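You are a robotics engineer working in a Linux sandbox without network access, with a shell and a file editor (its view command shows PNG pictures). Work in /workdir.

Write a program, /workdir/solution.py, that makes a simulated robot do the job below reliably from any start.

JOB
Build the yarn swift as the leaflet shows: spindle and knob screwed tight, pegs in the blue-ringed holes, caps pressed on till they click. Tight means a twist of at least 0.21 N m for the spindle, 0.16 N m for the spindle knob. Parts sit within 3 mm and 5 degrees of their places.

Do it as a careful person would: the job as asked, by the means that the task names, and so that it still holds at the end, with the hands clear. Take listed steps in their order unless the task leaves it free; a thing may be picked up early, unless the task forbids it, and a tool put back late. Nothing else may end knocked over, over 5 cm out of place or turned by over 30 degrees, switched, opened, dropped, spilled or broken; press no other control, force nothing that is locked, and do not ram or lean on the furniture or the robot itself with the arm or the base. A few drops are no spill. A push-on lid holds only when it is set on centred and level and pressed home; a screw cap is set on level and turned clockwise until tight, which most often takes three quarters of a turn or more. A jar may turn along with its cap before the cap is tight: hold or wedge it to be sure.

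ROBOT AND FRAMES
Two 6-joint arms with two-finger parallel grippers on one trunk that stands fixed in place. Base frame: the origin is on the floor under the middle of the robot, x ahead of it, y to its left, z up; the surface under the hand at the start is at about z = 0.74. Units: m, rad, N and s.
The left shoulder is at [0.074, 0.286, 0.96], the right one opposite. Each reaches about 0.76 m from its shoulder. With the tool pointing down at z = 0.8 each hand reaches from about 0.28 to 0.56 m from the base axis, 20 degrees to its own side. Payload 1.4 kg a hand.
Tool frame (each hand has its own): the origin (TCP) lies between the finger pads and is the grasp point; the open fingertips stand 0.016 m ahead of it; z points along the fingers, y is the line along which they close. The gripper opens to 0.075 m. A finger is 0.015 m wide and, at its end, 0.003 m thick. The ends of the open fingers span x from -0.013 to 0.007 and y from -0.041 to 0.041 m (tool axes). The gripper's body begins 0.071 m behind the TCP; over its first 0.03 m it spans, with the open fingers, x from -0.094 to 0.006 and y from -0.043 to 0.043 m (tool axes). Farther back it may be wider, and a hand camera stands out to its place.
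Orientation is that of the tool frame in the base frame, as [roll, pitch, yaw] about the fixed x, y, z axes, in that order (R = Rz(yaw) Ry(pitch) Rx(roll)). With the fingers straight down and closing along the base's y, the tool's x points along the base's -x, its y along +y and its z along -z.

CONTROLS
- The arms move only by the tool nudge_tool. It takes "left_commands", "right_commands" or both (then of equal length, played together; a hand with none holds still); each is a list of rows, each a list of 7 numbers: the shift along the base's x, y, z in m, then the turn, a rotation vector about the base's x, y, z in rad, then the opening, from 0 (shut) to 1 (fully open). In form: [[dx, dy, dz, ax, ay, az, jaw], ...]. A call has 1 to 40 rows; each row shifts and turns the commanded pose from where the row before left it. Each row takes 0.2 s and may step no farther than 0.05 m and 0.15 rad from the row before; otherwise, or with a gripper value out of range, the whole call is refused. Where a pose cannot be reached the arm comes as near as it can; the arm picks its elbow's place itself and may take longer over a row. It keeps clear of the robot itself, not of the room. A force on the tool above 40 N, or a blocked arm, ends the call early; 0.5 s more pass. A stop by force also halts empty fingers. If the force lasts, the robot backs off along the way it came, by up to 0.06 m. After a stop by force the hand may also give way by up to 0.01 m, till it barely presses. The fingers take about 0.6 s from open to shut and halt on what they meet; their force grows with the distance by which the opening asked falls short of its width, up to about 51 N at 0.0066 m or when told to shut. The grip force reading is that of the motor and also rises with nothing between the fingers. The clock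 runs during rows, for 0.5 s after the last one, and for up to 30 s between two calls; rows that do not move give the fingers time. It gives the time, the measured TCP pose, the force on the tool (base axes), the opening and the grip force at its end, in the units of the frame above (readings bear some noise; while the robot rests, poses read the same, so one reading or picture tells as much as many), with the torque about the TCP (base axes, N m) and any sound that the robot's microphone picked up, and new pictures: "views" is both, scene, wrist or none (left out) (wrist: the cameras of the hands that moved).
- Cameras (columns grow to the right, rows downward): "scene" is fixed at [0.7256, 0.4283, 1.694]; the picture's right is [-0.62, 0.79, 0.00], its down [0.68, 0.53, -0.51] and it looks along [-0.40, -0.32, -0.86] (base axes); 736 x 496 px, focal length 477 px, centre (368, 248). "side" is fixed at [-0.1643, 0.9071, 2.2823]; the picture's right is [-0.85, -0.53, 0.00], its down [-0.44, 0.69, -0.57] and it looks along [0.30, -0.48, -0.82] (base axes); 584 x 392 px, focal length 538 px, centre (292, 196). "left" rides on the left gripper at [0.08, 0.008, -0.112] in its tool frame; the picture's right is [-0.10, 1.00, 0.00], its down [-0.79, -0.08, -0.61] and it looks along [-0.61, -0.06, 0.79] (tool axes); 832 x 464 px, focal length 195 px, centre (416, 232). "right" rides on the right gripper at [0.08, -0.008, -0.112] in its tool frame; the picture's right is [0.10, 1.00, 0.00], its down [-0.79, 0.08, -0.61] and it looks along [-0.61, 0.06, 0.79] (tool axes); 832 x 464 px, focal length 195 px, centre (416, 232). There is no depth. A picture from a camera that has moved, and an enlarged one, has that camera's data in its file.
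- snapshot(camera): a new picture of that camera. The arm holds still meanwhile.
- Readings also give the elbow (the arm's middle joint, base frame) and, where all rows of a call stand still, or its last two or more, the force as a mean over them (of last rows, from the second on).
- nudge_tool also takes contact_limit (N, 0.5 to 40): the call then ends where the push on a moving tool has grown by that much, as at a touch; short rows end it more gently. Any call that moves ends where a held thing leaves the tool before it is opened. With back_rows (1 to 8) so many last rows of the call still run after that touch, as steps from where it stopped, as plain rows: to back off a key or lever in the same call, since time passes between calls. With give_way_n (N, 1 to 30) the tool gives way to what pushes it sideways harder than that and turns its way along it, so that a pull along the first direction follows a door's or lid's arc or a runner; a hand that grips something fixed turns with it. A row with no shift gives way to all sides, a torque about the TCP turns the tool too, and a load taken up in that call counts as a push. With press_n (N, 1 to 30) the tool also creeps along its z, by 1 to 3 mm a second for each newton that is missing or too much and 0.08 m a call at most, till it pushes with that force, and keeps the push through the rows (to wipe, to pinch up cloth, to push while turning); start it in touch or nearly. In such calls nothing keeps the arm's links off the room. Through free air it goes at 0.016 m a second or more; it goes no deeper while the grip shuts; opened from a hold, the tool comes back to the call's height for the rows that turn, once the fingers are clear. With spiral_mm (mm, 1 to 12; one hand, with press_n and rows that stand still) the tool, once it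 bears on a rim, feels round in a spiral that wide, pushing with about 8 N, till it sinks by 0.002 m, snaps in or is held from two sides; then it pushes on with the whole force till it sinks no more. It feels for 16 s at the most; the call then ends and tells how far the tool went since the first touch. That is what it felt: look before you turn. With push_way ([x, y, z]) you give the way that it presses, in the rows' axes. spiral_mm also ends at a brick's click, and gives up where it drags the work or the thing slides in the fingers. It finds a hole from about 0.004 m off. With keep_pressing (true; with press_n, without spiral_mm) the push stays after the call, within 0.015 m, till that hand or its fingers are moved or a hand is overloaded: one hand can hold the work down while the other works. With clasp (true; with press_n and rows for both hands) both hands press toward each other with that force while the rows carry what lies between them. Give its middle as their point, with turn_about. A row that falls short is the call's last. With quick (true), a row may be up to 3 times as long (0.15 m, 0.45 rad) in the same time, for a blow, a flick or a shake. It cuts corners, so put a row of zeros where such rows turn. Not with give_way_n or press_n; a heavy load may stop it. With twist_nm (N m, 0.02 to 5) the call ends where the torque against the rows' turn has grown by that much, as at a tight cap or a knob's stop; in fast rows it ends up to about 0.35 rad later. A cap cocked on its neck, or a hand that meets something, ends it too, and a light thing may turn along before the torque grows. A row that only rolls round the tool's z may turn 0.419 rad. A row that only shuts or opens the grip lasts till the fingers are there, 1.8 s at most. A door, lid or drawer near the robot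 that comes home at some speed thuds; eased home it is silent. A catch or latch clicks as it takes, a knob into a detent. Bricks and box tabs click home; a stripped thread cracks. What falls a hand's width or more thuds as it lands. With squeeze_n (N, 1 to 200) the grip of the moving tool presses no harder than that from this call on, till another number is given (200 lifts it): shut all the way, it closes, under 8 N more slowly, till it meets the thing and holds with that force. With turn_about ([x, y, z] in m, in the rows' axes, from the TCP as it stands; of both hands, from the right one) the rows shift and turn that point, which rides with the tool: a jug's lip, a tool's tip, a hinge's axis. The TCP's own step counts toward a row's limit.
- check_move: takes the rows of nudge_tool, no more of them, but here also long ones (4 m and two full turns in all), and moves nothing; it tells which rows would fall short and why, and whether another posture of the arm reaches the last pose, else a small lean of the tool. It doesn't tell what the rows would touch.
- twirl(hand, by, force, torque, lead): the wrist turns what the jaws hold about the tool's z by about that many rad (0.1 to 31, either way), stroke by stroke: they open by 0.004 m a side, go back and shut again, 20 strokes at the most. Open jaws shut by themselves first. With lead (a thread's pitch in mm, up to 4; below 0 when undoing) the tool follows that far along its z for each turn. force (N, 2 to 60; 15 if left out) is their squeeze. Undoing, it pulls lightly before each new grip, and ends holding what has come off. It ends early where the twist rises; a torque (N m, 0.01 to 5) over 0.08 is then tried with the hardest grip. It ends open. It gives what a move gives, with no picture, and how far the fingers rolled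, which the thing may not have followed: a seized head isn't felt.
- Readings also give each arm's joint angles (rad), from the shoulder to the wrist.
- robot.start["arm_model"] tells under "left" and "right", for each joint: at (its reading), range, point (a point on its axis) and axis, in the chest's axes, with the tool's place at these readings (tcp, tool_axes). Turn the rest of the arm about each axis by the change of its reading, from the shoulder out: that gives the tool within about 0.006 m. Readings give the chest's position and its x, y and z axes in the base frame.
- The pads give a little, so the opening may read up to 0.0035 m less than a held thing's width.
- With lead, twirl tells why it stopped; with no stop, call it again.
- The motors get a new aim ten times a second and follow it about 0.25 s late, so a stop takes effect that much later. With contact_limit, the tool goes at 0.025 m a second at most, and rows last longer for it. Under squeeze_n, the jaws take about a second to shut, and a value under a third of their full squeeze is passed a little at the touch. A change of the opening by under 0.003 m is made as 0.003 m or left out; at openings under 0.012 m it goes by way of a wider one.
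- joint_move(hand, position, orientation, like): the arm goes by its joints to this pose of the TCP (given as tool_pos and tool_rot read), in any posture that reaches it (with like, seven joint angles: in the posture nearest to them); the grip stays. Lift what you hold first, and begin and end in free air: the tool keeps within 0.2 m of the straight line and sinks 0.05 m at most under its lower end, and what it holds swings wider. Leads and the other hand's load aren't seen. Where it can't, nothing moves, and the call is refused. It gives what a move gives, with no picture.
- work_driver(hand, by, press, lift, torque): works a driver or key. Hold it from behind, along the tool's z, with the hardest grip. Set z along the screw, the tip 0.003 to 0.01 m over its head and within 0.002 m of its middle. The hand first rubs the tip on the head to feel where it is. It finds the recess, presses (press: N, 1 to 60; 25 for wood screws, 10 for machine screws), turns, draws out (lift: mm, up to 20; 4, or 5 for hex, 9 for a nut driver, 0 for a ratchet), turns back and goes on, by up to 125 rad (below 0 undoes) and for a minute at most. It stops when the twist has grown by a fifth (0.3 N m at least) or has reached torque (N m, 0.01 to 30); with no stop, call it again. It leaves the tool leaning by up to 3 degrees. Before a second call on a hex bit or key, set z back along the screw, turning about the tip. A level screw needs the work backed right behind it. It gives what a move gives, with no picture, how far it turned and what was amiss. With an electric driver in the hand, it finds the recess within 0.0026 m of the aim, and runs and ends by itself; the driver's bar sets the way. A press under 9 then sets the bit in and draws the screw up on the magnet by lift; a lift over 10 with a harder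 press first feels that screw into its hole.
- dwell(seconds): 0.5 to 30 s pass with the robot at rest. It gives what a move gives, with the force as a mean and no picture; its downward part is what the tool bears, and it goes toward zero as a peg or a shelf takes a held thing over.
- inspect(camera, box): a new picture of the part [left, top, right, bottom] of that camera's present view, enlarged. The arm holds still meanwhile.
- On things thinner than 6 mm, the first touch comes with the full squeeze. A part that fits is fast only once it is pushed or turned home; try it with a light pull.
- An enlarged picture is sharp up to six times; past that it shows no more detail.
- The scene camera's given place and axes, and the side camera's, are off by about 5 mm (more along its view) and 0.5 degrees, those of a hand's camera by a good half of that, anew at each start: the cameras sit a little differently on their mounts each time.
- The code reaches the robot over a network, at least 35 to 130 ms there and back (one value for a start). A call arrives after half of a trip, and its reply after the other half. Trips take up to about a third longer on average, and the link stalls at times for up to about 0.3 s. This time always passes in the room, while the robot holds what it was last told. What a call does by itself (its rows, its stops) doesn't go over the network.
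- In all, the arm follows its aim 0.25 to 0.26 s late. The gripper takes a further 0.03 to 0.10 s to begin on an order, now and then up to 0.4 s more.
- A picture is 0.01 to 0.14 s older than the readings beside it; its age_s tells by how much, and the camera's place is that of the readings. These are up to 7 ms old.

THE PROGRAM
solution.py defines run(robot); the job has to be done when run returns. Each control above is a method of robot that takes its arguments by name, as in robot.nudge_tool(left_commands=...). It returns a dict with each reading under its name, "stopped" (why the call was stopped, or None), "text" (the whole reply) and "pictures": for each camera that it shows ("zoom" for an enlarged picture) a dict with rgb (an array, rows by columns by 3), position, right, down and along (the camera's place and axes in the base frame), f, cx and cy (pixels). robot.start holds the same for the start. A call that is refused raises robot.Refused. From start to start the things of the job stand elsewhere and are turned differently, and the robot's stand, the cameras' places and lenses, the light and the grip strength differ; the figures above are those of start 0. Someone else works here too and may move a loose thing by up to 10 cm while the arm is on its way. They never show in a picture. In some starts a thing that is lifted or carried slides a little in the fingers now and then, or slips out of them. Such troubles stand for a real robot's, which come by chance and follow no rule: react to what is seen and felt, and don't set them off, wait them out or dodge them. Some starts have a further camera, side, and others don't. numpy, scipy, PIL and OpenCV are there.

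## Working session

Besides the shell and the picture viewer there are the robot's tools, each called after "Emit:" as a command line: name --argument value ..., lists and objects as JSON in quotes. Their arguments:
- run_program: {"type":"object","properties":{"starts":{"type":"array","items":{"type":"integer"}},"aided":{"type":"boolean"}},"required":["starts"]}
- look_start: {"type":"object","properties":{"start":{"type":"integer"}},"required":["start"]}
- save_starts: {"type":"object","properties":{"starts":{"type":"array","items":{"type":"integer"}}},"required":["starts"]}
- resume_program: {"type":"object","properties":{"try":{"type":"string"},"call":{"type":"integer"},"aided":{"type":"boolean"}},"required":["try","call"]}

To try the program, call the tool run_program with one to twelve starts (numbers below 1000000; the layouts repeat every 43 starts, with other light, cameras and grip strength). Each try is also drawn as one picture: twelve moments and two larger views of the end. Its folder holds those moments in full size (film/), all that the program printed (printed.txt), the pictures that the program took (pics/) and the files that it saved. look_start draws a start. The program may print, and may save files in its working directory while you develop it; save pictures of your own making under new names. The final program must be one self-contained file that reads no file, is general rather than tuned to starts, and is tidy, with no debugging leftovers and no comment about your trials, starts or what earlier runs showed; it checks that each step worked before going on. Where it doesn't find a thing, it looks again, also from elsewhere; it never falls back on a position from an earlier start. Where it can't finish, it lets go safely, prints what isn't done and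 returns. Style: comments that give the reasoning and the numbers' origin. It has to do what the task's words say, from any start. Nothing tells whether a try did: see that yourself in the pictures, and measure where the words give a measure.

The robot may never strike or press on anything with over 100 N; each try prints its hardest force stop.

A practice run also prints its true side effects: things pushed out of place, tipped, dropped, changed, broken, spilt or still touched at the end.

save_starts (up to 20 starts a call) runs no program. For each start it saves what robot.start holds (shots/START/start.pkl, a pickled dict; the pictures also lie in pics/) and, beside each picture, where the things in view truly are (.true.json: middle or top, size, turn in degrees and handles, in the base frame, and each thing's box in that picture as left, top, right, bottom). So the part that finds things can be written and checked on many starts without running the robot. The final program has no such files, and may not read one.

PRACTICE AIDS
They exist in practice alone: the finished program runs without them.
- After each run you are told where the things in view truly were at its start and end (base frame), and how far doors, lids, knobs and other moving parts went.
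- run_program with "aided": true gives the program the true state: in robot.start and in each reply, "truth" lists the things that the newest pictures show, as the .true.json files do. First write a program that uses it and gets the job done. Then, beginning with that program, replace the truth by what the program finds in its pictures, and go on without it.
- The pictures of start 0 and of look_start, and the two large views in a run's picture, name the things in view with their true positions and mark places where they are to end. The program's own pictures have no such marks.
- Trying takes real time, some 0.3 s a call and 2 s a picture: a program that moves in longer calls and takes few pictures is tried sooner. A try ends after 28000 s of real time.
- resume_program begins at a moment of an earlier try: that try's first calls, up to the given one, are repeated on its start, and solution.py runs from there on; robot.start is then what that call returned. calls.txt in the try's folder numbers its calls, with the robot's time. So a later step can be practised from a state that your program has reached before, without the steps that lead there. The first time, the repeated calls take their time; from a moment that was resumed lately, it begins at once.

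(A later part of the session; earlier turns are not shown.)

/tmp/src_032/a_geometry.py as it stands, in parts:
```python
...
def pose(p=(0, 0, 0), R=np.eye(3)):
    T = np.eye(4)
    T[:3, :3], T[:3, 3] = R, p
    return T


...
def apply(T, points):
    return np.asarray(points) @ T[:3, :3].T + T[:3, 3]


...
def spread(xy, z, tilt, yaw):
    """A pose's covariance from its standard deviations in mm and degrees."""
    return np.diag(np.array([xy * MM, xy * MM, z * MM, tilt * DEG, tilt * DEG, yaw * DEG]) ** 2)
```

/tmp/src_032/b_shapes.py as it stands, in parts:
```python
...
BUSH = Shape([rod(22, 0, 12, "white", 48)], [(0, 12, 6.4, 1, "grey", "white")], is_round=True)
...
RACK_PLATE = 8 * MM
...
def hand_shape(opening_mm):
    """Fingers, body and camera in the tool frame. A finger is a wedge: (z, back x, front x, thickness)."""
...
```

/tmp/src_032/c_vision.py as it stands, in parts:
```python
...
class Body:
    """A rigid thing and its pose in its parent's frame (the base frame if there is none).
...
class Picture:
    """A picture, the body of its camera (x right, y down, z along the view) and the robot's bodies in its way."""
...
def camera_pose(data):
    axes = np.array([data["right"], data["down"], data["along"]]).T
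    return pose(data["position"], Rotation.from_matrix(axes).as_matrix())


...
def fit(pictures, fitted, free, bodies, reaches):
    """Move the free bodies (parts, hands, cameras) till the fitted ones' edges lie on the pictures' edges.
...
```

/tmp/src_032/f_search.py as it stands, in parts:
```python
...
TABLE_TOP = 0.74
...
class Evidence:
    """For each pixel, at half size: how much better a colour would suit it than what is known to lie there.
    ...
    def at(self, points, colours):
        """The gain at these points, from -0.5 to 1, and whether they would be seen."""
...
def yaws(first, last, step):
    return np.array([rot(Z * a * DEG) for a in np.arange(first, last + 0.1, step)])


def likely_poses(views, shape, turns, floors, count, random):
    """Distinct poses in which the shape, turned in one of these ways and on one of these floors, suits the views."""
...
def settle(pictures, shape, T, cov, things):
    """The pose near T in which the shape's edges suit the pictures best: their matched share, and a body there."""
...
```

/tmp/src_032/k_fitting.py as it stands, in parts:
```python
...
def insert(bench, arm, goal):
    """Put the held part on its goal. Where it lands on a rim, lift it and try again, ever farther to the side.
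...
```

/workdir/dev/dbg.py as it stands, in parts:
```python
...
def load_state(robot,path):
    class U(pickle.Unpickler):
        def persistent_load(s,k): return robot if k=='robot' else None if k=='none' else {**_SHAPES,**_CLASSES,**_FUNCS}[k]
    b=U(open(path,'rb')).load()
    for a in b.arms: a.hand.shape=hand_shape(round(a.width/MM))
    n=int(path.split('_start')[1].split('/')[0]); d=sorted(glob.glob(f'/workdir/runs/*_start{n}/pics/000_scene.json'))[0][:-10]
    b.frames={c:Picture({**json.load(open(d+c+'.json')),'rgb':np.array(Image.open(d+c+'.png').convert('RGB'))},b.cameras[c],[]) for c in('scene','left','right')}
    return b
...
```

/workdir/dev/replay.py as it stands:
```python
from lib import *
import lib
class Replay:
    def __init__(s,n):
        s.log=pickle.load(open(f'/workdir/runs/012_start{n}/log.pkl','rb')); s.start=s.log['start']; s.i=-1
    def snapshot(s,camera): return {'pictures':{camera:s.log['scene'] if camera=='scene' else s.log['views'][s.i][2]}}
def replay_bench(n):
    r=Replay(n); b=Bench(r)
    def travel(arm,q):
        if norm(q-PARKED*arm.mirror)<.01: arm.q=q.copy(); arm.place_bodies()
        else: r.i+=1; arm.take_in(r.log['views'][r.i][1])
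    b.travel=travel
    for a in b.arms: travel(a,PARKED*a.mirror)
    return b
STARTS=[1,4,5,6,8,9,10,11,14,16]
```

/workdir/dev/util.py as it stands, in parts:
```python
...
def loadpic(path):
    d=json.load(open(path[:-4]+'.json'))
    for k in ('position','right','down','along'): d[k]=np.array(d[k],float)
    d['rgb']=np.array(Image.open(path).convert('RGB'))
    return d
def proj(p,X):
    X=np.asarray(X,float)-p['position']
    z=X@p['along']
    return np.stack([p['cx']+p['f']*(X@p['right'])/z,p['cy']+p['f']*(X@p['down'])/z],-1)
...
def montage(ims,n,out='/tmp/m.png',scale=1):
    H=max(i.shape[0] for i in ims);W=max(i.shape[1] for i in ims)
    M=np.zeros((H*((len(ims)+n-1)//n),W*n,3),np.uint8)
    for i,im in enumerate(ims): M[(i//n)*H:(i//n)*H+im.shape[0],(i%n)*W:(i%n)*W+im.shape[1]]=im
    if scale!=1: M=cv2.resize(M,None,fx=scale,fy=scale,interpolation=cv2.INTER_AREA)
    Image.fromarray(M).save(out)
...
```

View /tmp/m1.png

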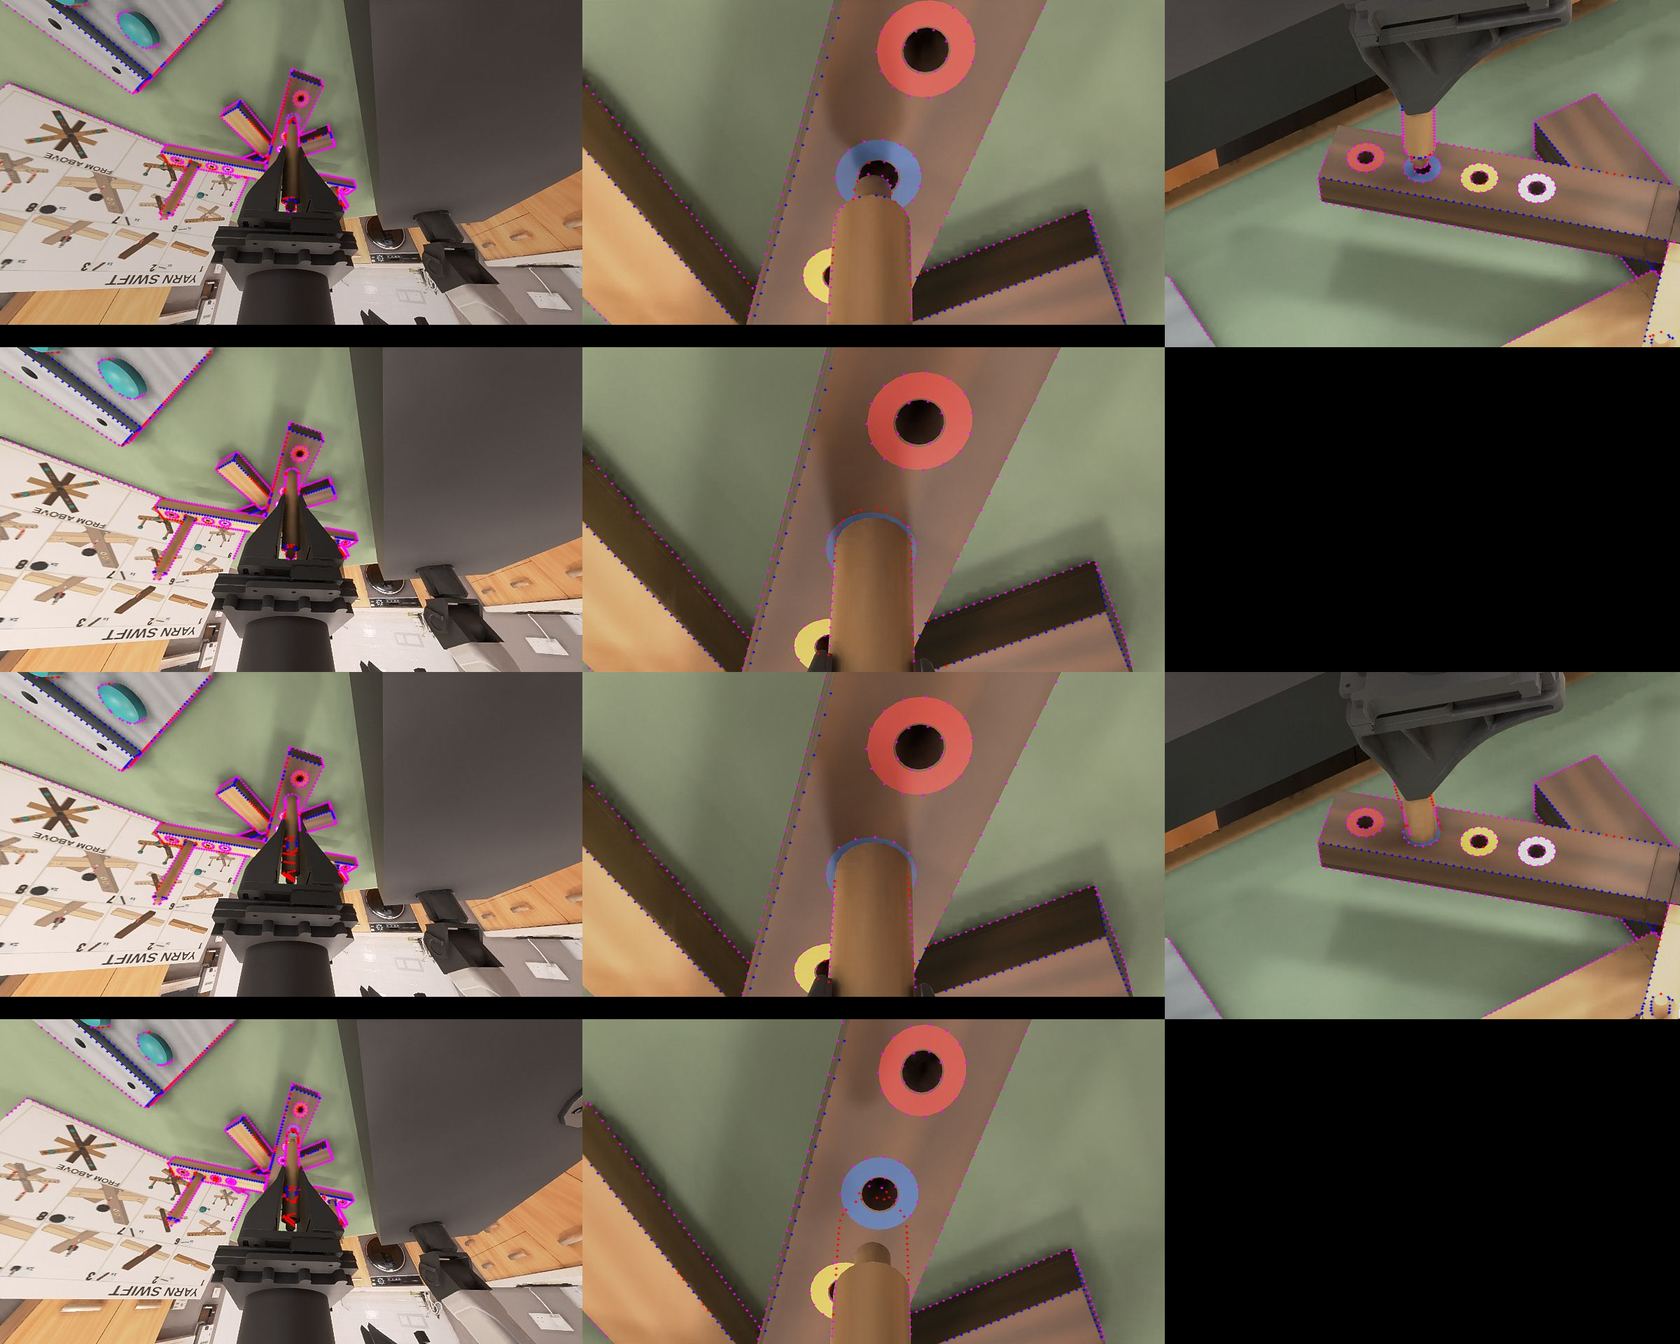

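View /tmp/m.png

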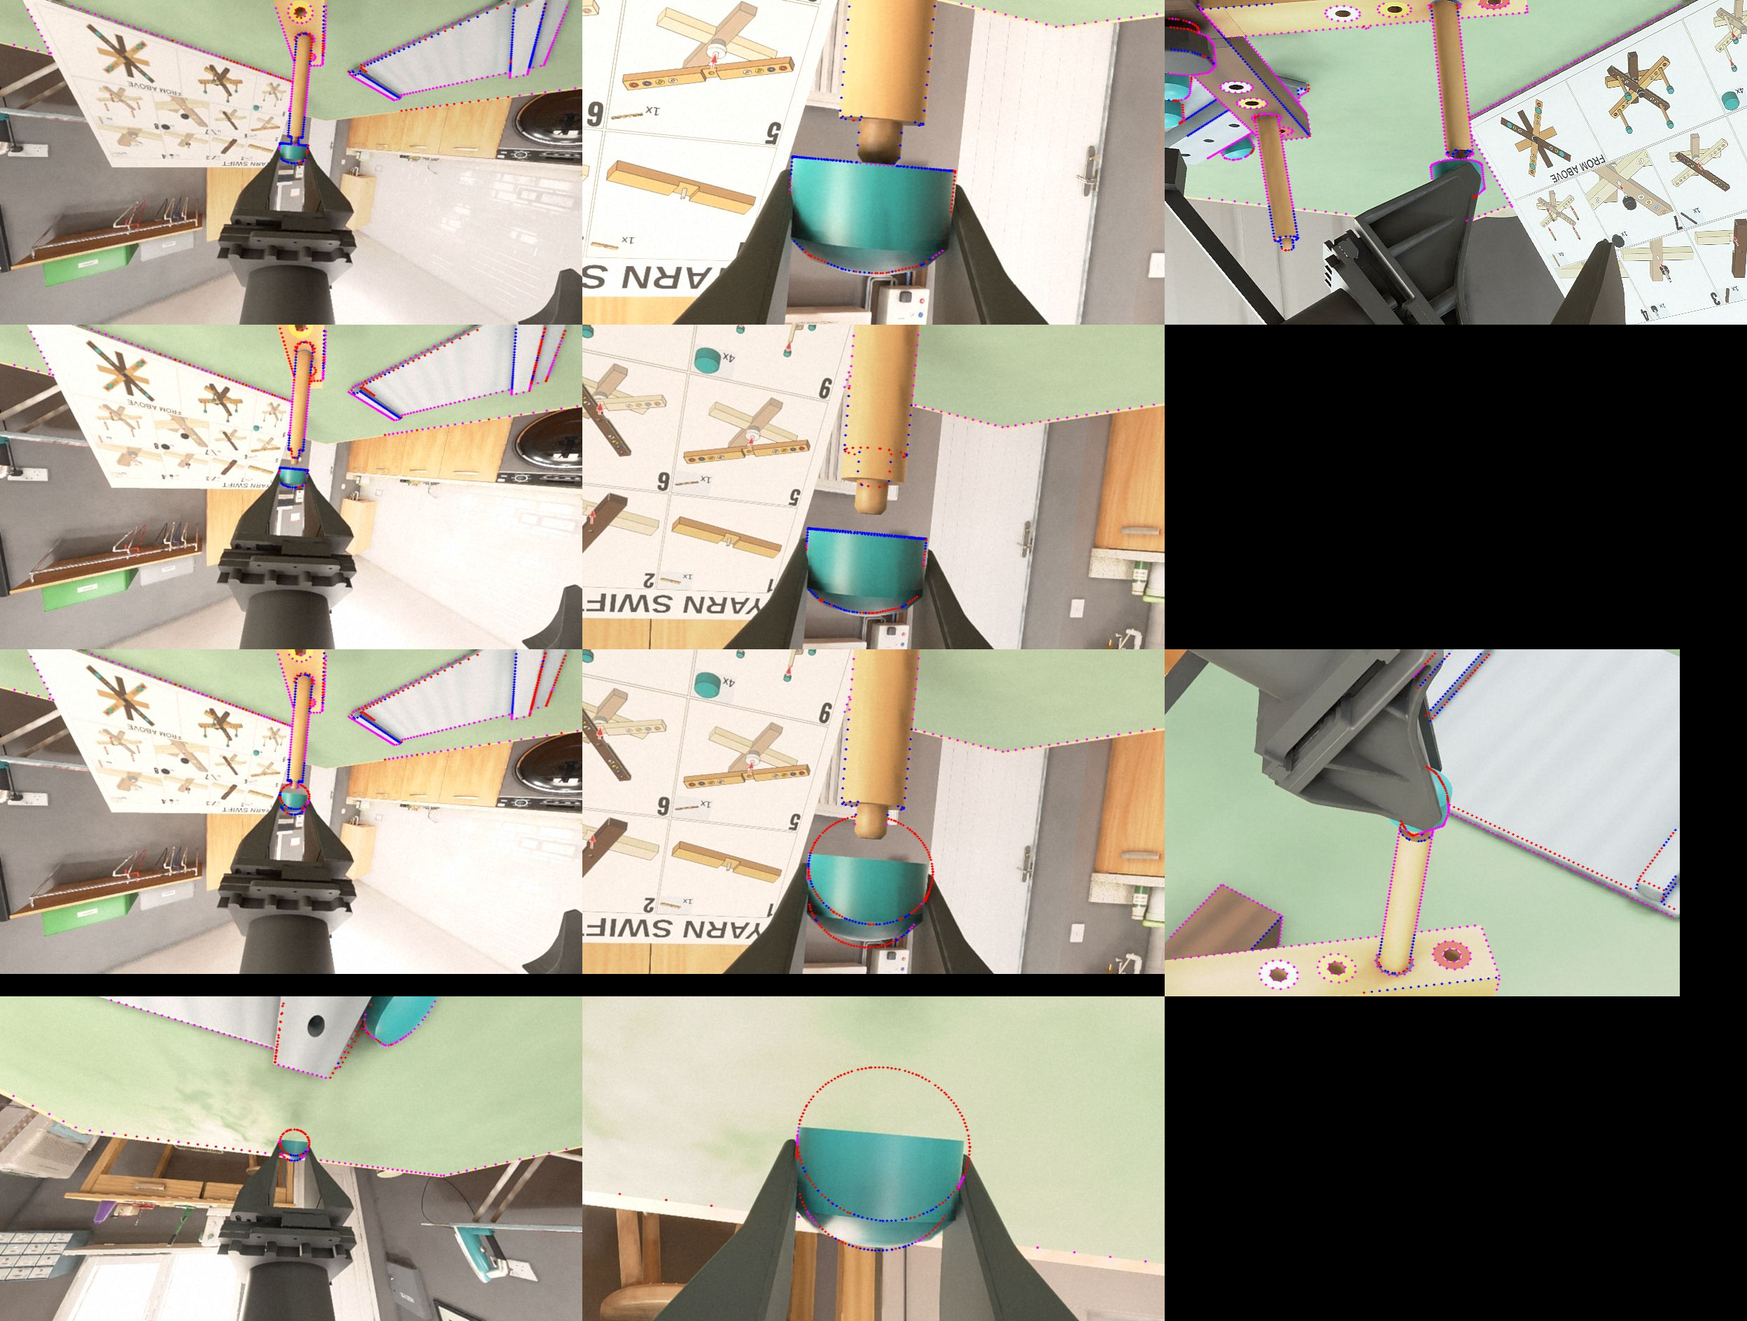

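```bash
cd /workdir; cat runs/0[12]*/printed.txt runs/03*/printed.txt | grep -o '! nudge_tool [0-9]* .*' | sed 's/! nudge_tool [0-9]* //; s/[0-9]\+/N/g' | cut -c1-110 | sort | uniq -c | sort -rn | head -20; python3 - <<'E'
import re,glob
for f in sorted(glob.glob('runs/03[0-2]_start*/printed.txt')+glob.glob('runs/02[6-9]_start*/printed.txt')):
    for i,l in enumerate(open(f)):
        for m in re.finditer(r'in hand \(([^)]*)\)',l):
            v=[float(x) for x in m.group(1).replace('|','').split()]
            if 7>=max(map(abs,v[:3]))>4.5 and max(map(abs,v[3:5]))<=9:
                seg=l[max(0,m.start()-110):m.end()+20]
                print(f[5:-12],i,seg[-130:].strip())
E
head -20 runs/032_start0/printed.txt | cut -c1-250; sed -n 14,48p runs/032_start3/printed.txt | cut -c1-330
```

```text
    276 None stops so far: N
     25 None the right forearm leant on something, up to N N
     14 stopped in row N (right hand): the arm was blocked; the commanded pose is now the measured one stopped in row 
      7 stopped in row N (right hand): the arm was blocked (hand on something outside); the commanded pose is now the 
      6 None heard: snap
      4 None right hand out of reach, approached as far as the arm can: row N (row N: joint N at its end (N is at the 
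      3 stopped in row N (right hand): the held thing left the tool; the commanded pose is now the measured one stoppe
      3 stopped in row N (right hand): the arm was blocked; the commanded pose is now the measured one heard: snap|sto
      2 stopped in row N (right hand): the torque grew by the amount asked; the commanded pose is now the measured one
      2 stopped in row N (right hand): the force on the tool passed its limit at N N (the readings are from after the 
      2 None heard: thud
      1 stopped in row N (right hand): the held thing left the tool; the commanded pose is now the measured one stops 
      1 stopped in row N (right hand): the arm was blocked (forearm on something outside); the commanded pose is now t
      1 None right hand out of reach, approached as far as the arm can: row N (row N: the arm can't take that pose fro
      1 None left hand out of reach, approached as far as the arm can: row N (row N: joint N at its end (N is at the s
027_start7 319 [206] peg 0.59/115 [207] peg 0.61/122 peg 0.65/17 in hand (-0.4 6.3 1.0 | -4.7 -0.5 -0.5) miss (3.2 -4.8 2.0
031_start6 46 peg 0.87/85 dark arm 0.63/221 peg 0.60/15 <l 0.79 (0.8 -1.6 0.4)> [35] in hand (1.6 -6.6 -5.2 | 4.9 1.1 0.9) miss (5.1 -8.6 1.2
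031_start6 49 4 -1.5 -2.7) peg 0.91/57 dark arm 0.62/233 <l 0.78 (1.2 -1.6 -2.1)> [38] in hand (0.6 -5.1 -1.4 | 5.5 0.5 0.5) LEFT [-4.16 -3.6  -
032_start12 179 cap 0.95/81 <s 0.69 (-2.8 -2.6 0.9)> [103] in hand (0.4 0.3 -5.0 | 1.9 0.2 0.4) miss (-6.7 -2.9 11.
032_start13 121 pale arm 0.82/171 <s 0.88 (0.0 0.2 -0.4)> [62] in hand (1.9 -5.0 1.2 | 3.8 0.2 -0.3) miss (-3.7 -0.2 11.
032_start17 174 cap 1.00/8 <s 0.88 (-3.9 -2.7 1.4)> [138] in hand (0.2 0.6 -4.8 | 0.4 0.1 0.2) miss (-4.2 -0.7 20.
032_start3 51 96/81 pale foot 0.26/318 dark foot 0.27/282 spindle 0.98/83 <s 0.21 [25] in hand (0.8 -4.9 -0.9 | 3.2 0.3 0.2) miss (-17.7 -17.2 2
032_start3 190 cap 0.98/92 <s 0.75 (-4.3 -4.7 2.6)> [108] in hand (0.6 1.2 -5.9 | -0.7 -0.1 0.0) miss (-5.9 -4.7 15.
032_start3 213 cap 0.87/176 pale arm 0.67/91 <s 0.63 (-6.1 -2.5 0.9)> [117] in hand (0.8 1.1 -5.5 | 0.3 0.0 0.3) miss (-6.9 -5.2 0.8
leaflet 0.94 rack 0.84 pale foot 0.94 pale arm 0.76 dark foot 0.93 dark arm 0.75 rest 0.81
cap 0.85 cap 0.88 cap 0.80 cap 0.78 spindle 0.92 knob 0.98
cap 0.85 cap 0.88 cap 0.80 cap 0.78 bush 0.40 spindle 0.93 knob 0.98
cap 0.84 cap 0.83 cap 0.82 cap 0.78 bush 0.28 spindle 0.93 knob 0.94
cap 0.84 cap 0.85 cap 0.84 cap 0.79 bush 0.22 spindle 0.91 knob 0.95
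CRASH Trouble("the bush wasn't found") find_all:1275 < survey:1282 < go:2231 < guarded:2226
== crash call 49 t 159 cpu 88
plan dark foot 4.9 stops 0 [('l', 2, 24, 1.2), ('l', 2, 0, 0.7)]
examine dark foot 0.95 (-0.2 -7.3 -1.8 | -23.5 -0.2 0.2) tilt 0
[6] examine dark foot 0.95 (-0.3 0.9 0.1 | -0.0 0.0 0.0) tilt 0
[7] at grip (1.1 -0.4 1.1 | -0.2 -0.0 -0.0) width 39.6
[8] dark foot 0.97/187 in hand (0.6 -0.7 0.4 | 0.6 0.0 -0.1) plan dark foot 0.6 stops 0 [('l', 0, 1, 0.6)]
== hover56 call 56 t 121 cpu 58
dark foot 0.98/181 <s 0.85 (0.2 -0.1 0.3)> [9] in hand (0.8 0.3 0.1 | -0.5 0.3 0.3) miss (-2.5 -3.1 14.0 | -1.0 -0.3 -0.4)
dark foot 0.98/180 <s 0.80 (0.1 0.1 0.2)> [10] in hand (0.8 -0.1 -0.1 | 0.1 0.3 0.2) miss (1.3 -0.9 1.9 | -0.3 -0.3 -0.1)
27:(-0.5 0.9 25.0) 24:(0.3 -0.6 23.9) 21:(0.6 -1.2 20.9) 13:(-0.2 -0.7 8.7) 5:(-0.0 0.2 0.1) 0:(-0.3 -0.3 0.0) dark foot 0.88/169 <s 0.82 (0.1 -0.7 -0.4)> [11] in hand (1.0 0.5 -1.5 | -0.4 0.2 -0.2) LEFT [-0.51 -0.07  1.23]
 <r 0.77 [12] SEATED? dark foot (0.0 0.3 0.2 | -0.2 0.1 0.2)
== step2_0 call 81 t 138 cpu 63
plan spindle 15.9 stops 50 [('r', 6, 0, 0.6), ('r', np.int64(6), 0, 0.5), ('r', 42, 30, 2.3), ('r', np.int64(42), 55, 2.9), ('l', 50, 0, 0.2), ('l', 50, 0, 0.3)]
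examine spindle 0.94 (-0.5 0.5 0.4 | -0.1 -0.1 0.2) tilt 105
[13] examine spindle 0.94 (-0.1 -0.1 0.2 | 0.0 -0.1 0.0) tilt 104
[14] at grip (-0.3 0.0 -0.5 | 0.1 0.1 -0.1) width 30.4
   ! nudge_tool 92 stopped in row 3 (right hand): the held thing left the tool; the commanded pose is now the measured one stopped in row 3 (right hand): the held thing left the tool; the commanded pose is now the measured one
LOST spindle
== step2_1 call 92 t 158 cpu 68
seek spindle
spindle 0.88
== step2_2 call 96 t 159 cpu 70
plan spindle 12.5 stops 20 [('r', 6, 0, 0.5), ('r', np.int64(6), 0, 0.4), ('r', 13, 45, 3.7), ('r', 13, 60, 1.9)]
examine spindle 0.86 (-0.2 0.1 0.2 | 0.5 -0.0 0.4) tilt 105
[15] examine spindle 0.88 (-0.3 -0.3 0.0 | 0.4 -0.1 0.3) tilt 104
[16] at grip (-0.4 0.5 0.7 | -0.1 0.0 -0.0) width 31.1
[17] spindle 0.92/139 in hand (0.2 0.2 0.0 | 0.6 -0.2 0.3) plan spindle 9.1 stops 20 [('r', 0, 2, 0.4), ('r', 13, 45, 3.7), ('r', 13, 60, 1.9)]
[18] spindle 0.83/138 in hand (0.2 -0.2 0.5 | -0.3 -0.4 0.3) set down (0.4 0.3 -0.6 | 0.2 -0.1 -0.2)
plan spindle 8.5 stops 20 [('r', 12, 45, 2.9), ('r', 12, 60, 2.6)]
examine spindle 0.86 (-0.3 -3.9 0.1 | 0.2 0.1 0.7) tilt 104
[19] examine spindle 0.89 (0.3 0.2 -0.1 | 0.1 0.3 -0.0) tilt 105
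[20] at grip (0.8 -0.1 6.0 | 0.0 0.2 0.1) width 45.1
plan spindle 11.7 stops 20 [('r', 13, 45, 6.7), ('r', 13, 60, 1.9)]
examine spindle 0.81 (-0.1 0.3 -0.1 | 0.6 -1.8 -0.4) tilt 103
[21] examine spindle 0.93 (-0.4 -0.6 0.2 | -0.4 2.1 0.5) tilt 105
[22] at grip (1.4 -0.6 2.9 | 0.2 -0.2 0.1) width 30.1
```

```bash
cd /workdir; ls runs/032_start0/pics | grep png | head -40; cat dev/util.py | head -30; cat dev/surveys.py
```

```text
000_left.png
000_right.png
000_scene.png
000_side.png
004_scene.png
006_left.png
009_left.png
012_left.png
015_left.png
019_right.png
021_right.png
024_right.png
027_right.png
031_left.png
034_left.png
037_left.png
041_right.png
044_right.png
047_right.png
051_left.png
053_left.png
056_left.png
059_right.png
062_right.png
064_right.png
import json,pickle,glob,numpy as np,cv2
from PIL import Image
def loadpic(path):
    d=json.load(open(path[:-4]+'.json'))
    for k in ('position','right','down','along'): d[k]=np.array(d[k],float)
    d['rgb']=np.array(Image.open(path).convert('RGB'))
    return d
def proj(p,X):
    X=np.asarray(X,float)-p['position']
    z=X@p['along']
    return np.stack([p['cx']+p['f']*(X@p['right'])/z,p['cy']+p['f']*(X@p['down'])/z],-1)
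def ortho(p,z,x0,x1,y0,y1,res):
    xs=np.arange(x1,x0,-res);ys=np.arange(y1,y0,-res)
    X=np.stack(np.broadcast_arrays(xs[:,None],ys[None,:],z),-1)
    uv=(proj(p,X)-0.5).astype(np.float32)
    return cv2.remap(p['rgb'],uv[...,0],uv[...,1],cv2.INTER_LINEAR)
def montage(ims,n,out='/tmp/m.png',scale=1):
    H=max(i.shape[0] for i in ims);W=max(i.shape[1] for i in ims)
    M=np.zeros((H*((len(ims)+n-1)//n),W*n,3),np.uint8)
    for i,im in enumerate(ims): M[(i//n)*H:(i//n)*H+im.shape[0],(i%n)*W:(i%n)*W+im.shape[1]]=im
    if scale!=1: M=cv2.resize(M,None,fx=scale,fy=scale,interpolation=cv2.INTER_AREA)
    Image.fromarray(M).save(out)
def planeview(p,o,a,b,ha,hb,res=0.0001,grid=0.005):
    o,a,b=map(lambda v:np.array(v,float),(o,a,b))
    us=np.arange(-ha,ha,res);vs=np.arange(-hb,hb,res)
    X=o+us[None,:,None]*a+vs[:,None,None]*b
    uv=(proj(p,X)-0.5).astype(np.float32)
    im=cv2.remap(p['rgb'],uv[...,0],uv[...,1],cv2.INTER_CUBIC)
    for k in range(-100,100):
        i=int(round((k*grid+ha)/res)); j=int(round((k*grid+hb)/res))
from replay import *
for n in map(int,sys.argv[1:]):
    t=time.time(); b=replay_bench(n); k=Kit()
    try: survey(b,k)
    except Exception as e: print('EXC',repr(e))
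    print(n,f'{time.time()-t:.0f}s',end=' '); report(b,n)
```

```bash
cd /workdir; sed -n 48,58p runs/032_start3/printed.txt | cut -c1-330; grep -h -B3 "left the tool" runs/0[12]*/printed.txt | cut -c1-160; python3 - <<'E'
import sys; sys.path.insert(0,'dev')
from util import *
ims=[]
for n in '004_scene 019_right 021_right 024_right 027_right 041_right 044_right 047_right 059_right 062_right 064_right 015_left'.split():
    p=loadpic(f'runs/032_start0/pics/{n}.png'); u,v=proj(p,[0.212,-0.336,0.754]); im=np.pad(p['rgb'],((200,200),(200,200),(0,0)))
    u,v=int(np.clip(u,-100,900))+200,int(np.clip(v,-100,550))+200
    c=cv2.resize(im[max(0,v-70):v+70,max(0,u-70):u+70],(420,420),interpolation=cv2.INTER_CUBIC); cv2.putText(c,n,(5,20),0,0.7,(255,255,0),2); ims.append(c)
montage(ims,4)
E
```

```text
[22] at grip (1.4 -0.6 2.9 | 0.2 -0.2 0.1) width 30.1
AMISS (1.9 0.0 -6.8 | -0.2 -0.3 -0.2)
[23] spindle 0.77/184 in hand (0.4 -0.2 4.4 | 0.6 0.1 -0.1) plan spindle 2.1 stops 20 [('r', 0, 61, 2.1)]
== hover138 call 138 t 209 cpu 77
[24] spindle 0.96/81 pale foot 0.26/318 dark foot 0.27/282 spindle 0.98/83 <s 0.21 [25] in hand (0.8 -4.9 -0.9 | 3.2 0.3 0.2) miss (-17.7 -17.2 2.5 | -4.3 3.8 0.0)
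spindle 1.00/35 <s 0.80 (-0.6 -0.5 -0.1)> [26] in hand (0.3 0.3 -1.8 | 0.1 0.1 -0.3) miss (-1.7 2.0 -2.8 | -0.8 0.5 -0.0)
spindle 0.82/40 <s 0.74 (-0.8 -0.8 0.2)> [27] in hand (-0.1 0.3 -0.9 | -1.1 -0.1 -0.2) miss (3.1 6.3 -3.8 | 0.1 0.1 0.0)
spindle 0.97/30 <s 0.92 (-0.4 -0.9 0.0)> [28] in hand (-0.0 0.1 -0.5 | -0.0 0.0 -0.2) miss (0.5 0.6 3.4 | 0.3 -0.2 -0.0)
spindle 1.00/32 <s 0.92 (-0.7 -1.0 0.1)> [29] in hand (-0.0 -0.0 -0.1 | 0.0 0.0 -0.1) miss (-0.1 -0.6 0.3 | -0.0 0.1 0.0)
15:(-0.8 -1.6 14.3) 12:(-0.4 -0.6 12.1) 9:(-1.0 -1.0 8.4) 8:(-0.3 -1.6 7.7) spindle 0.88/77 <s 0.87 (-0.1 -0.0 0.1)> [30] in hand (-0.1 -0.1 0.7 | 0.1 0.1 -0.3) LEFT [ 0.39  0.04 -0.15]
 <l 0.80 [31] stroke 0 h 7.2 hand (-0.9 -1.1 0.2) yaw -177 twist 0.05
[13] examine spindle 0.96 (0.1 0.1 0.1 | 0.3 -0.1 0.1) tilt 105
[14] at grip (0.4 0.0 -1.8 | -0.0 -0.1 -0.0) width 30.8
[15] spindle 0.83/153 in hand (-0.4 0.2 0.7 | 0.1 -0.0 0.0) plan spindle 17.5 stops 50 [('r', 0, 15, 2.3), ('r', 24, 45, 2.6), ('r', np.int64(24), 45, 3.6), ('r
   ! nudge_tool 89 stopped in row 28 (right hand): the held thing left the tool; the commanded pose is now the measured one stopped in row 28 (right hand): the 
--
examine spindle 0.90 (-0.0 0.7 0.7 | -0.8 1.3 0.1) tilt 106
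[32] examine spindle 0.89 (0.1 -0.1 0.1 | 0.1 -0.2 0.2) tilt 106
[33] at grip (0.4 -0.6 0.6 | -0.1 -0.2 -0.2) width 10.6
   ! nudge_tool 173 stopped in row 4 (right hand): the held thing left the tool; the commanded pose is now the measured one stopped in row 4 (right hand): the h
--
width 31.1
   ! nudge_tool 129 None stops so far: 1
[23] spindle 0.77/183 in hand (-0.6 0.2 1.5 | 0.4 -0.1 0.3) plan spindle 11.2 stops 50 [('r', 0, 55, 4.7), ('l', 18, 0, 1.8), ('l', 18, 0, 1.7)]
   ! nudge_tool 132 stopped in row 5 (right hand): the held thing left the tool; the commanded pose is now the measured one stops so far: 1|stopped in row 5 (ri
```

View /tmp/m.png

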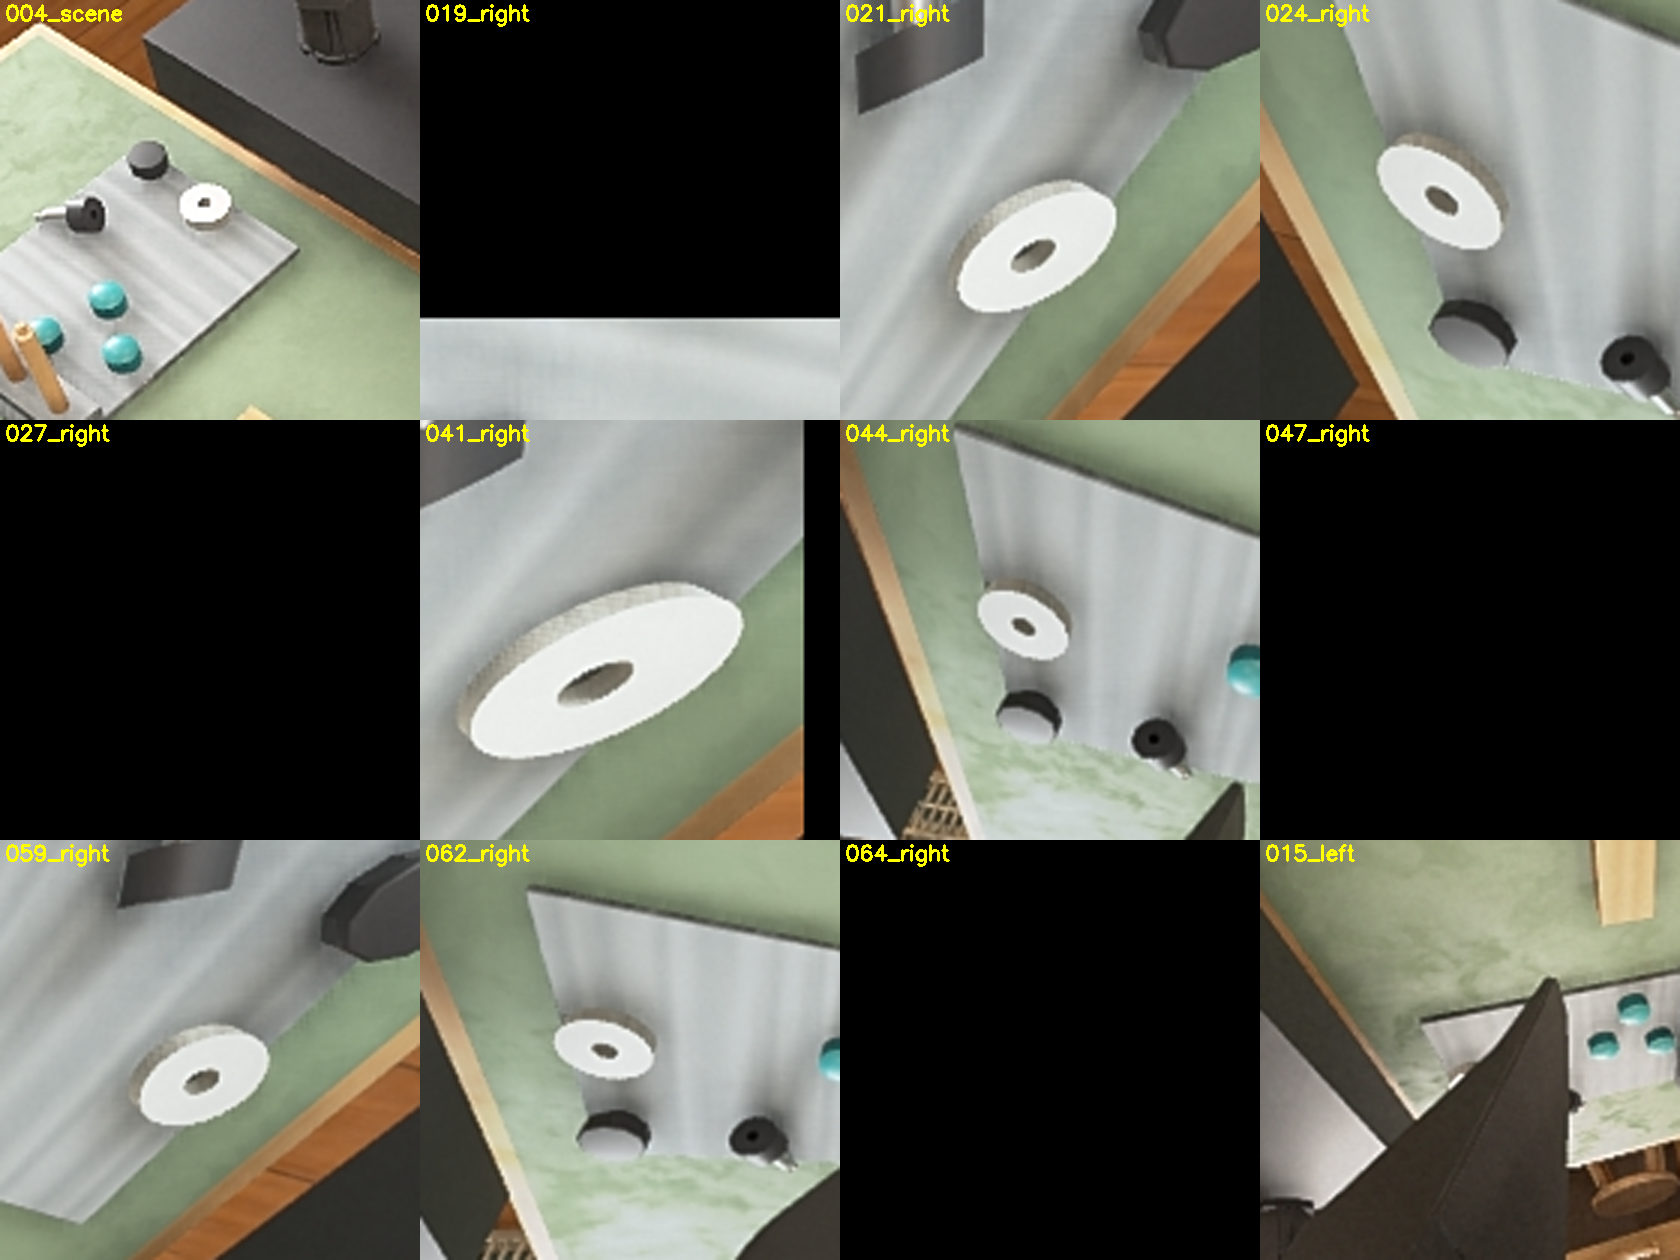

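```bash
cd /workdir; cat dev/replay.py dev/lib.py; ls runs | tr '\n' ' '
```

```text
from lib import *
import lib
class Replay:
    def __init__(s,n):
        s.log=pickle.load(open(f'/workdir/runs/012_start{n}/log.pkl','rb')); s.start=s.log['start']; s.i=-1
    def snapshot(s,camera): return {'pictures':{camera:s.log['scene'] if camera=='scene' else s.log['views'][s.i][2]}}
def replay_bench(n):
    r=Replay(n); b=Bench(r)
    def travel(arm,q):
        if norm(q-PARKED*arm.mirror)<.01: arm.q=q.copy(); arm.place_bodies()
        else: r.i+=1; arm.take_in(r.log['views'][r.i][1])
    b.travel=travel
    for a in b.arms: travel(a,PARKED*a.mirror)
    return b
STARTS=[1,4,5,6,8,9,10,11,14,16]
import glob,sys,os,json,pickle,time
sys.path.insert(0,'/workdir/dev')
from util import montage,loadpic,planeview
for _f in sorted(glob.glob('/workdir/src/[a-y]_*.py'))+['/workdir/dev/dbg.py']: exec(compile(open(_f).read(),_f,'exec'))
SH={'pale swift foot':PALE_FOOT,'dark swift foot':DARK_FOOT,'pale swift arm':PALE_ARM,'dark swift arm':DARK_ARM,'spindle':SPINDLE,'nylon bush':BUSH,'spindle knob':KNOB,'skein peg':PEG,'peg cap':CAP,'peg rack':RACK,'bar rest':REST}
def truthlist(s):
    out={}
    for f in glob.glob(f'/workdir/shots/{s}/pics/*.true.json'):
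        for t in json.load(open(f))['things']: out[t['name'],tuple(t['centre'])]=t
    return list(out.values())
def truebodies(things,flatonly=True):
    B=[]
    for t in things:
        if t['name'] not in SH or (t['tilt']>1 and flatonly): continue
        yaw=(t['yaw']+(90 if t['name'] in('peg rack','bar rest') else 0))*DEG
        B.append(Body(t['name'],SH[t['name']],flat([*t['centre'][:2],t['foot_top_z'][0]],yaw)))
    have={b.name:b for b in B}
    if 'peg rack' in have and 'bar rest' not in have: B.append(Body('bar rest',REST,shifted(have['peg rack'].T,[.04,.67,0])))
    if 'bar rest' in have and 'peg rack' not in have: B.append(Body('peg rack',RACK,shifted(have['bar rest'].T,[-.04,-.67,0])))
    return B
def wire(picture,bodies,k=1,col=(255,0,0),im=None):
    if im is None: im=cv2.resize(picture.rgb.clip(0,255).astype(np.uint8),None,fx=k,fy=k,interpolation=cv2.INTER_CUBIC)
    for b in bodies:
        eye=apply(inv(b.T),picture.camera.p)
        for so in b.shape.solids:
            f=so.height(eye)>0;a_,b_=f[so.face_a],f[so.face_b]
            for i in np.flatnonzero((a_!=b_)|(a_&so.sharp)):
                P=apply(b.T,[so.starts[i],so.ends[i]])
                if ((P-picture.camera.p)@picture.camera.axis).min()<0.01:continue
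                u=np.round((picture.project(P)*k-0.5)*16).clip(-1e6,1e6).astype(int)
                cv2.line(im,tuple(u[0]),tuple(u[1]),col,1,cv2.LINE_AA,4)
    return im
NAMES={'pale foot':'pale swift foot','dark foot':'dark swift foot','pale arm':'pale swift arm','dark arm':'dark swift arm','spindle':'spindle','bush':'nylon bush','knob':'spindle knob','peg':'skein peg','cap':'peg cap','rack':'peg rack','rest':'bar rest'}
def report(b,s,lim=4):
    TL=truthlist(s%43)
    if not TL: return
    TB={t.name:t for t in truebodies(TL)}; sh=b.things[0].p-TB['bar rest'].p-[.16,-.335,0]
    for x in b.things[1:]:
        tr=[t for t in TL if t['name']==NAMES.get(x.name)]
        if not tr: continue
        t=min(tr,key=lambda t:norm(x.middle-sh-t['centre'])); e=(x.middle-sh-t['centre'])*1000; ti=angle(x.axis,Z)/DEG
        if norm(e)>lim or abs(ti-t['tilt'])>8: print(f"[{x.name} {e.round().astype(int)} {ti:.0f}/{t['tilt']}]",end=' ')
    print('things',len(b.things))
002_start0 003_start6 004_start0 004_start16 004_start2 005_start7 006_start0 006_start1 007_start0 008_start0 009_start0 010_start0 011_start0 011_start2 012_start1 012_start10 012_start11 012_start14 012_start16 012_start4 012_start5 012_start6 012_start8 012_start9 013_start14 013_start6 014_start14 015_start14 016_start14 017_start14 018_start14 019_start14 020_start14 021_start14 022_start14 023_start14 024_start14 025_start1 025_start4 025_start6 025_start9 026_start1 026_start15 026_start6 026_start7 026_start8 027_start1 027_start6 027_start7 027_start8 028_start1 028_start8 029_start1 029_start6 029_start7 029_start8 030_start6 031_start6 032_start0 032_start12 032_start13 032_start17 032_start19 032_start2 032_start3 032_start7 033_start0 034_start0 
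```

```bash
mkdir -p /tmp/w; cd /tmp/w; cat > /tmp/t2.py <<'E'
import sys; sys.path.insert(0,'/workdir/dev')
from lib import *
import lib
d='/workdir/runs/032_start0/'
b=load_state(None,d+'crash.pkl'); k=b.kit
print([t.name for t in b.things])
P=[]
for n in '004_scene 006_left 009_left 012_left 015_left 019_right 021_right 024_right 027_right'.split():
    data=loadpic(d+f'pics/{n}.png'); cam=Body('c',T=camera_pose(data),cov=spread(20,20,5,5))
    rb=[b.stand]
    if 'scene' not in n:
        a=b.left if 'left' in n else b.right
        rb.append(Body('hand',hand_shape(75),a.hand.local,cam))
    p=Picture(data,cam,rb); m=fit([p],b.things,[cam],b.things,(80,50,30,15,8,4,2)); print(n,round(m[b.things[0]][0],2),round(m[k.rack][0],2)); P.append(p)
pickle.dump([(p.camera.T) for p in P],open('/tmp/w/cams.pkl','wb'))
V=[Evidence(p,b.things) for p in P]
truth=np.array([0.212,-0.336,0.748])+(k.rack.p-[0.33,-0.345,0.74])*[1,1,0]
print('truth',truth)
pts,col=BUSH.filling
print('support at truth',[round(float(v.at(pts+truth,col)[0].mean()),2) for v in V])
L=likely_poses(V,BUSH,yaws(0,0,1),[TABLE_TOP,TABLE_TOP+RACK_PLATE],3,b.random)
for T in L+[pose(truth)]:
    s,t=settle(P,BUSH,T,spread(6,6,15,15),b.things)
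    print(T[:3,3].round(3),[round(float(v.at(apply(T,pts),col)[0].mean()),2) for v in V],round(s,2),t.p.round(3))
E
OMP_NUM_THREADS=1 python3 /tmp/t2.py
```

```text
['table', 'leaflet', 'rack', 'pale foot', 'pale arm', 'dark foot', 'dark arm', 'rest', 'peg', 'peg', 'peg', 'peg', 'cap', 'cap', 'cap', 'cap', 'spindle', 'knob']
004_scene 0.99 0.71
006_left 0.95 0.95
009_left 1.0 0.66
012_left 1.0 0.0
015_left 0.5 0.92
019_right 0.89 1.0
021_right 0.85 0.9
024_right 0.98 0.71
027_right 0.65 0.0
truth [ 0.21 -0.34  0.75]
support at truth [0.05, 0.0, 0.0, 0.0, -0.03, 0.0, 0.34, 0.22, 0.0]
[ 0.31 -0.63  0.74] [0.09, 0.0, 0.0, 0.0, 0.59, -0.37, 0.0, 0.58, 0.0] 0.06 [ 0.32 -0.64  0.74]
[ 0.23 -0.63  0.74] [0.14, 0.0, 0.0, 0.0, 0.0, 0.0, 0.0, 0.76, 0.0] 0.17 [ 0.23 -0.64  0.74]
[ 0.15 -0.63  0.74] [0.06, 0.0, 0.0, 0.0, 0.0, 0.0, 0.0, 0.74, 0.0] 0.12 [ 0.15 -0.62  0.74]
[ 0.21 -0.34  0.75] [0.05, 0.0, 0.0, 0.0, -0.03, 0.0, 0.34, 0.22, 0.0] 0.84 [ 0.21 -0.34  0.75]
```

```bash
cd /workdir; ls runs/032_start2/film runs/032_start19/film; python3 - <<'E'
from PIL import Image
a=[Image.open(f'runs/032_start{n}/film.png') for n in (2,19)]
print(a[0].size)
W,H=a[0].size
im=Image.new('RGB',(W,1200))
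for i,x in enumerate(a): im.paste(x.crop((0,H-600,W,H)),(0,600*i))
im.save('/tmp/m.png')
E
```

```text
runs/032_start19/film:
00_0s.png
01_46s.png
02_139s.png
03_225s.png
04_366s.png
05_582s.png
06_796s.png
07_1038s.png
08_1280s.png
09_1468s.png
10_1743s.png
11_2067s.png

runs/032_start2/film:
00_0s.png
01_45s.png
02_118s.png
03_204s.png
04_315s.png
05_441s.png
06_682s.png
07_897s.png
08_1105s.png
09_1358s.png
10_1588s.png
11_1950s.png
(1280, 1000)
```

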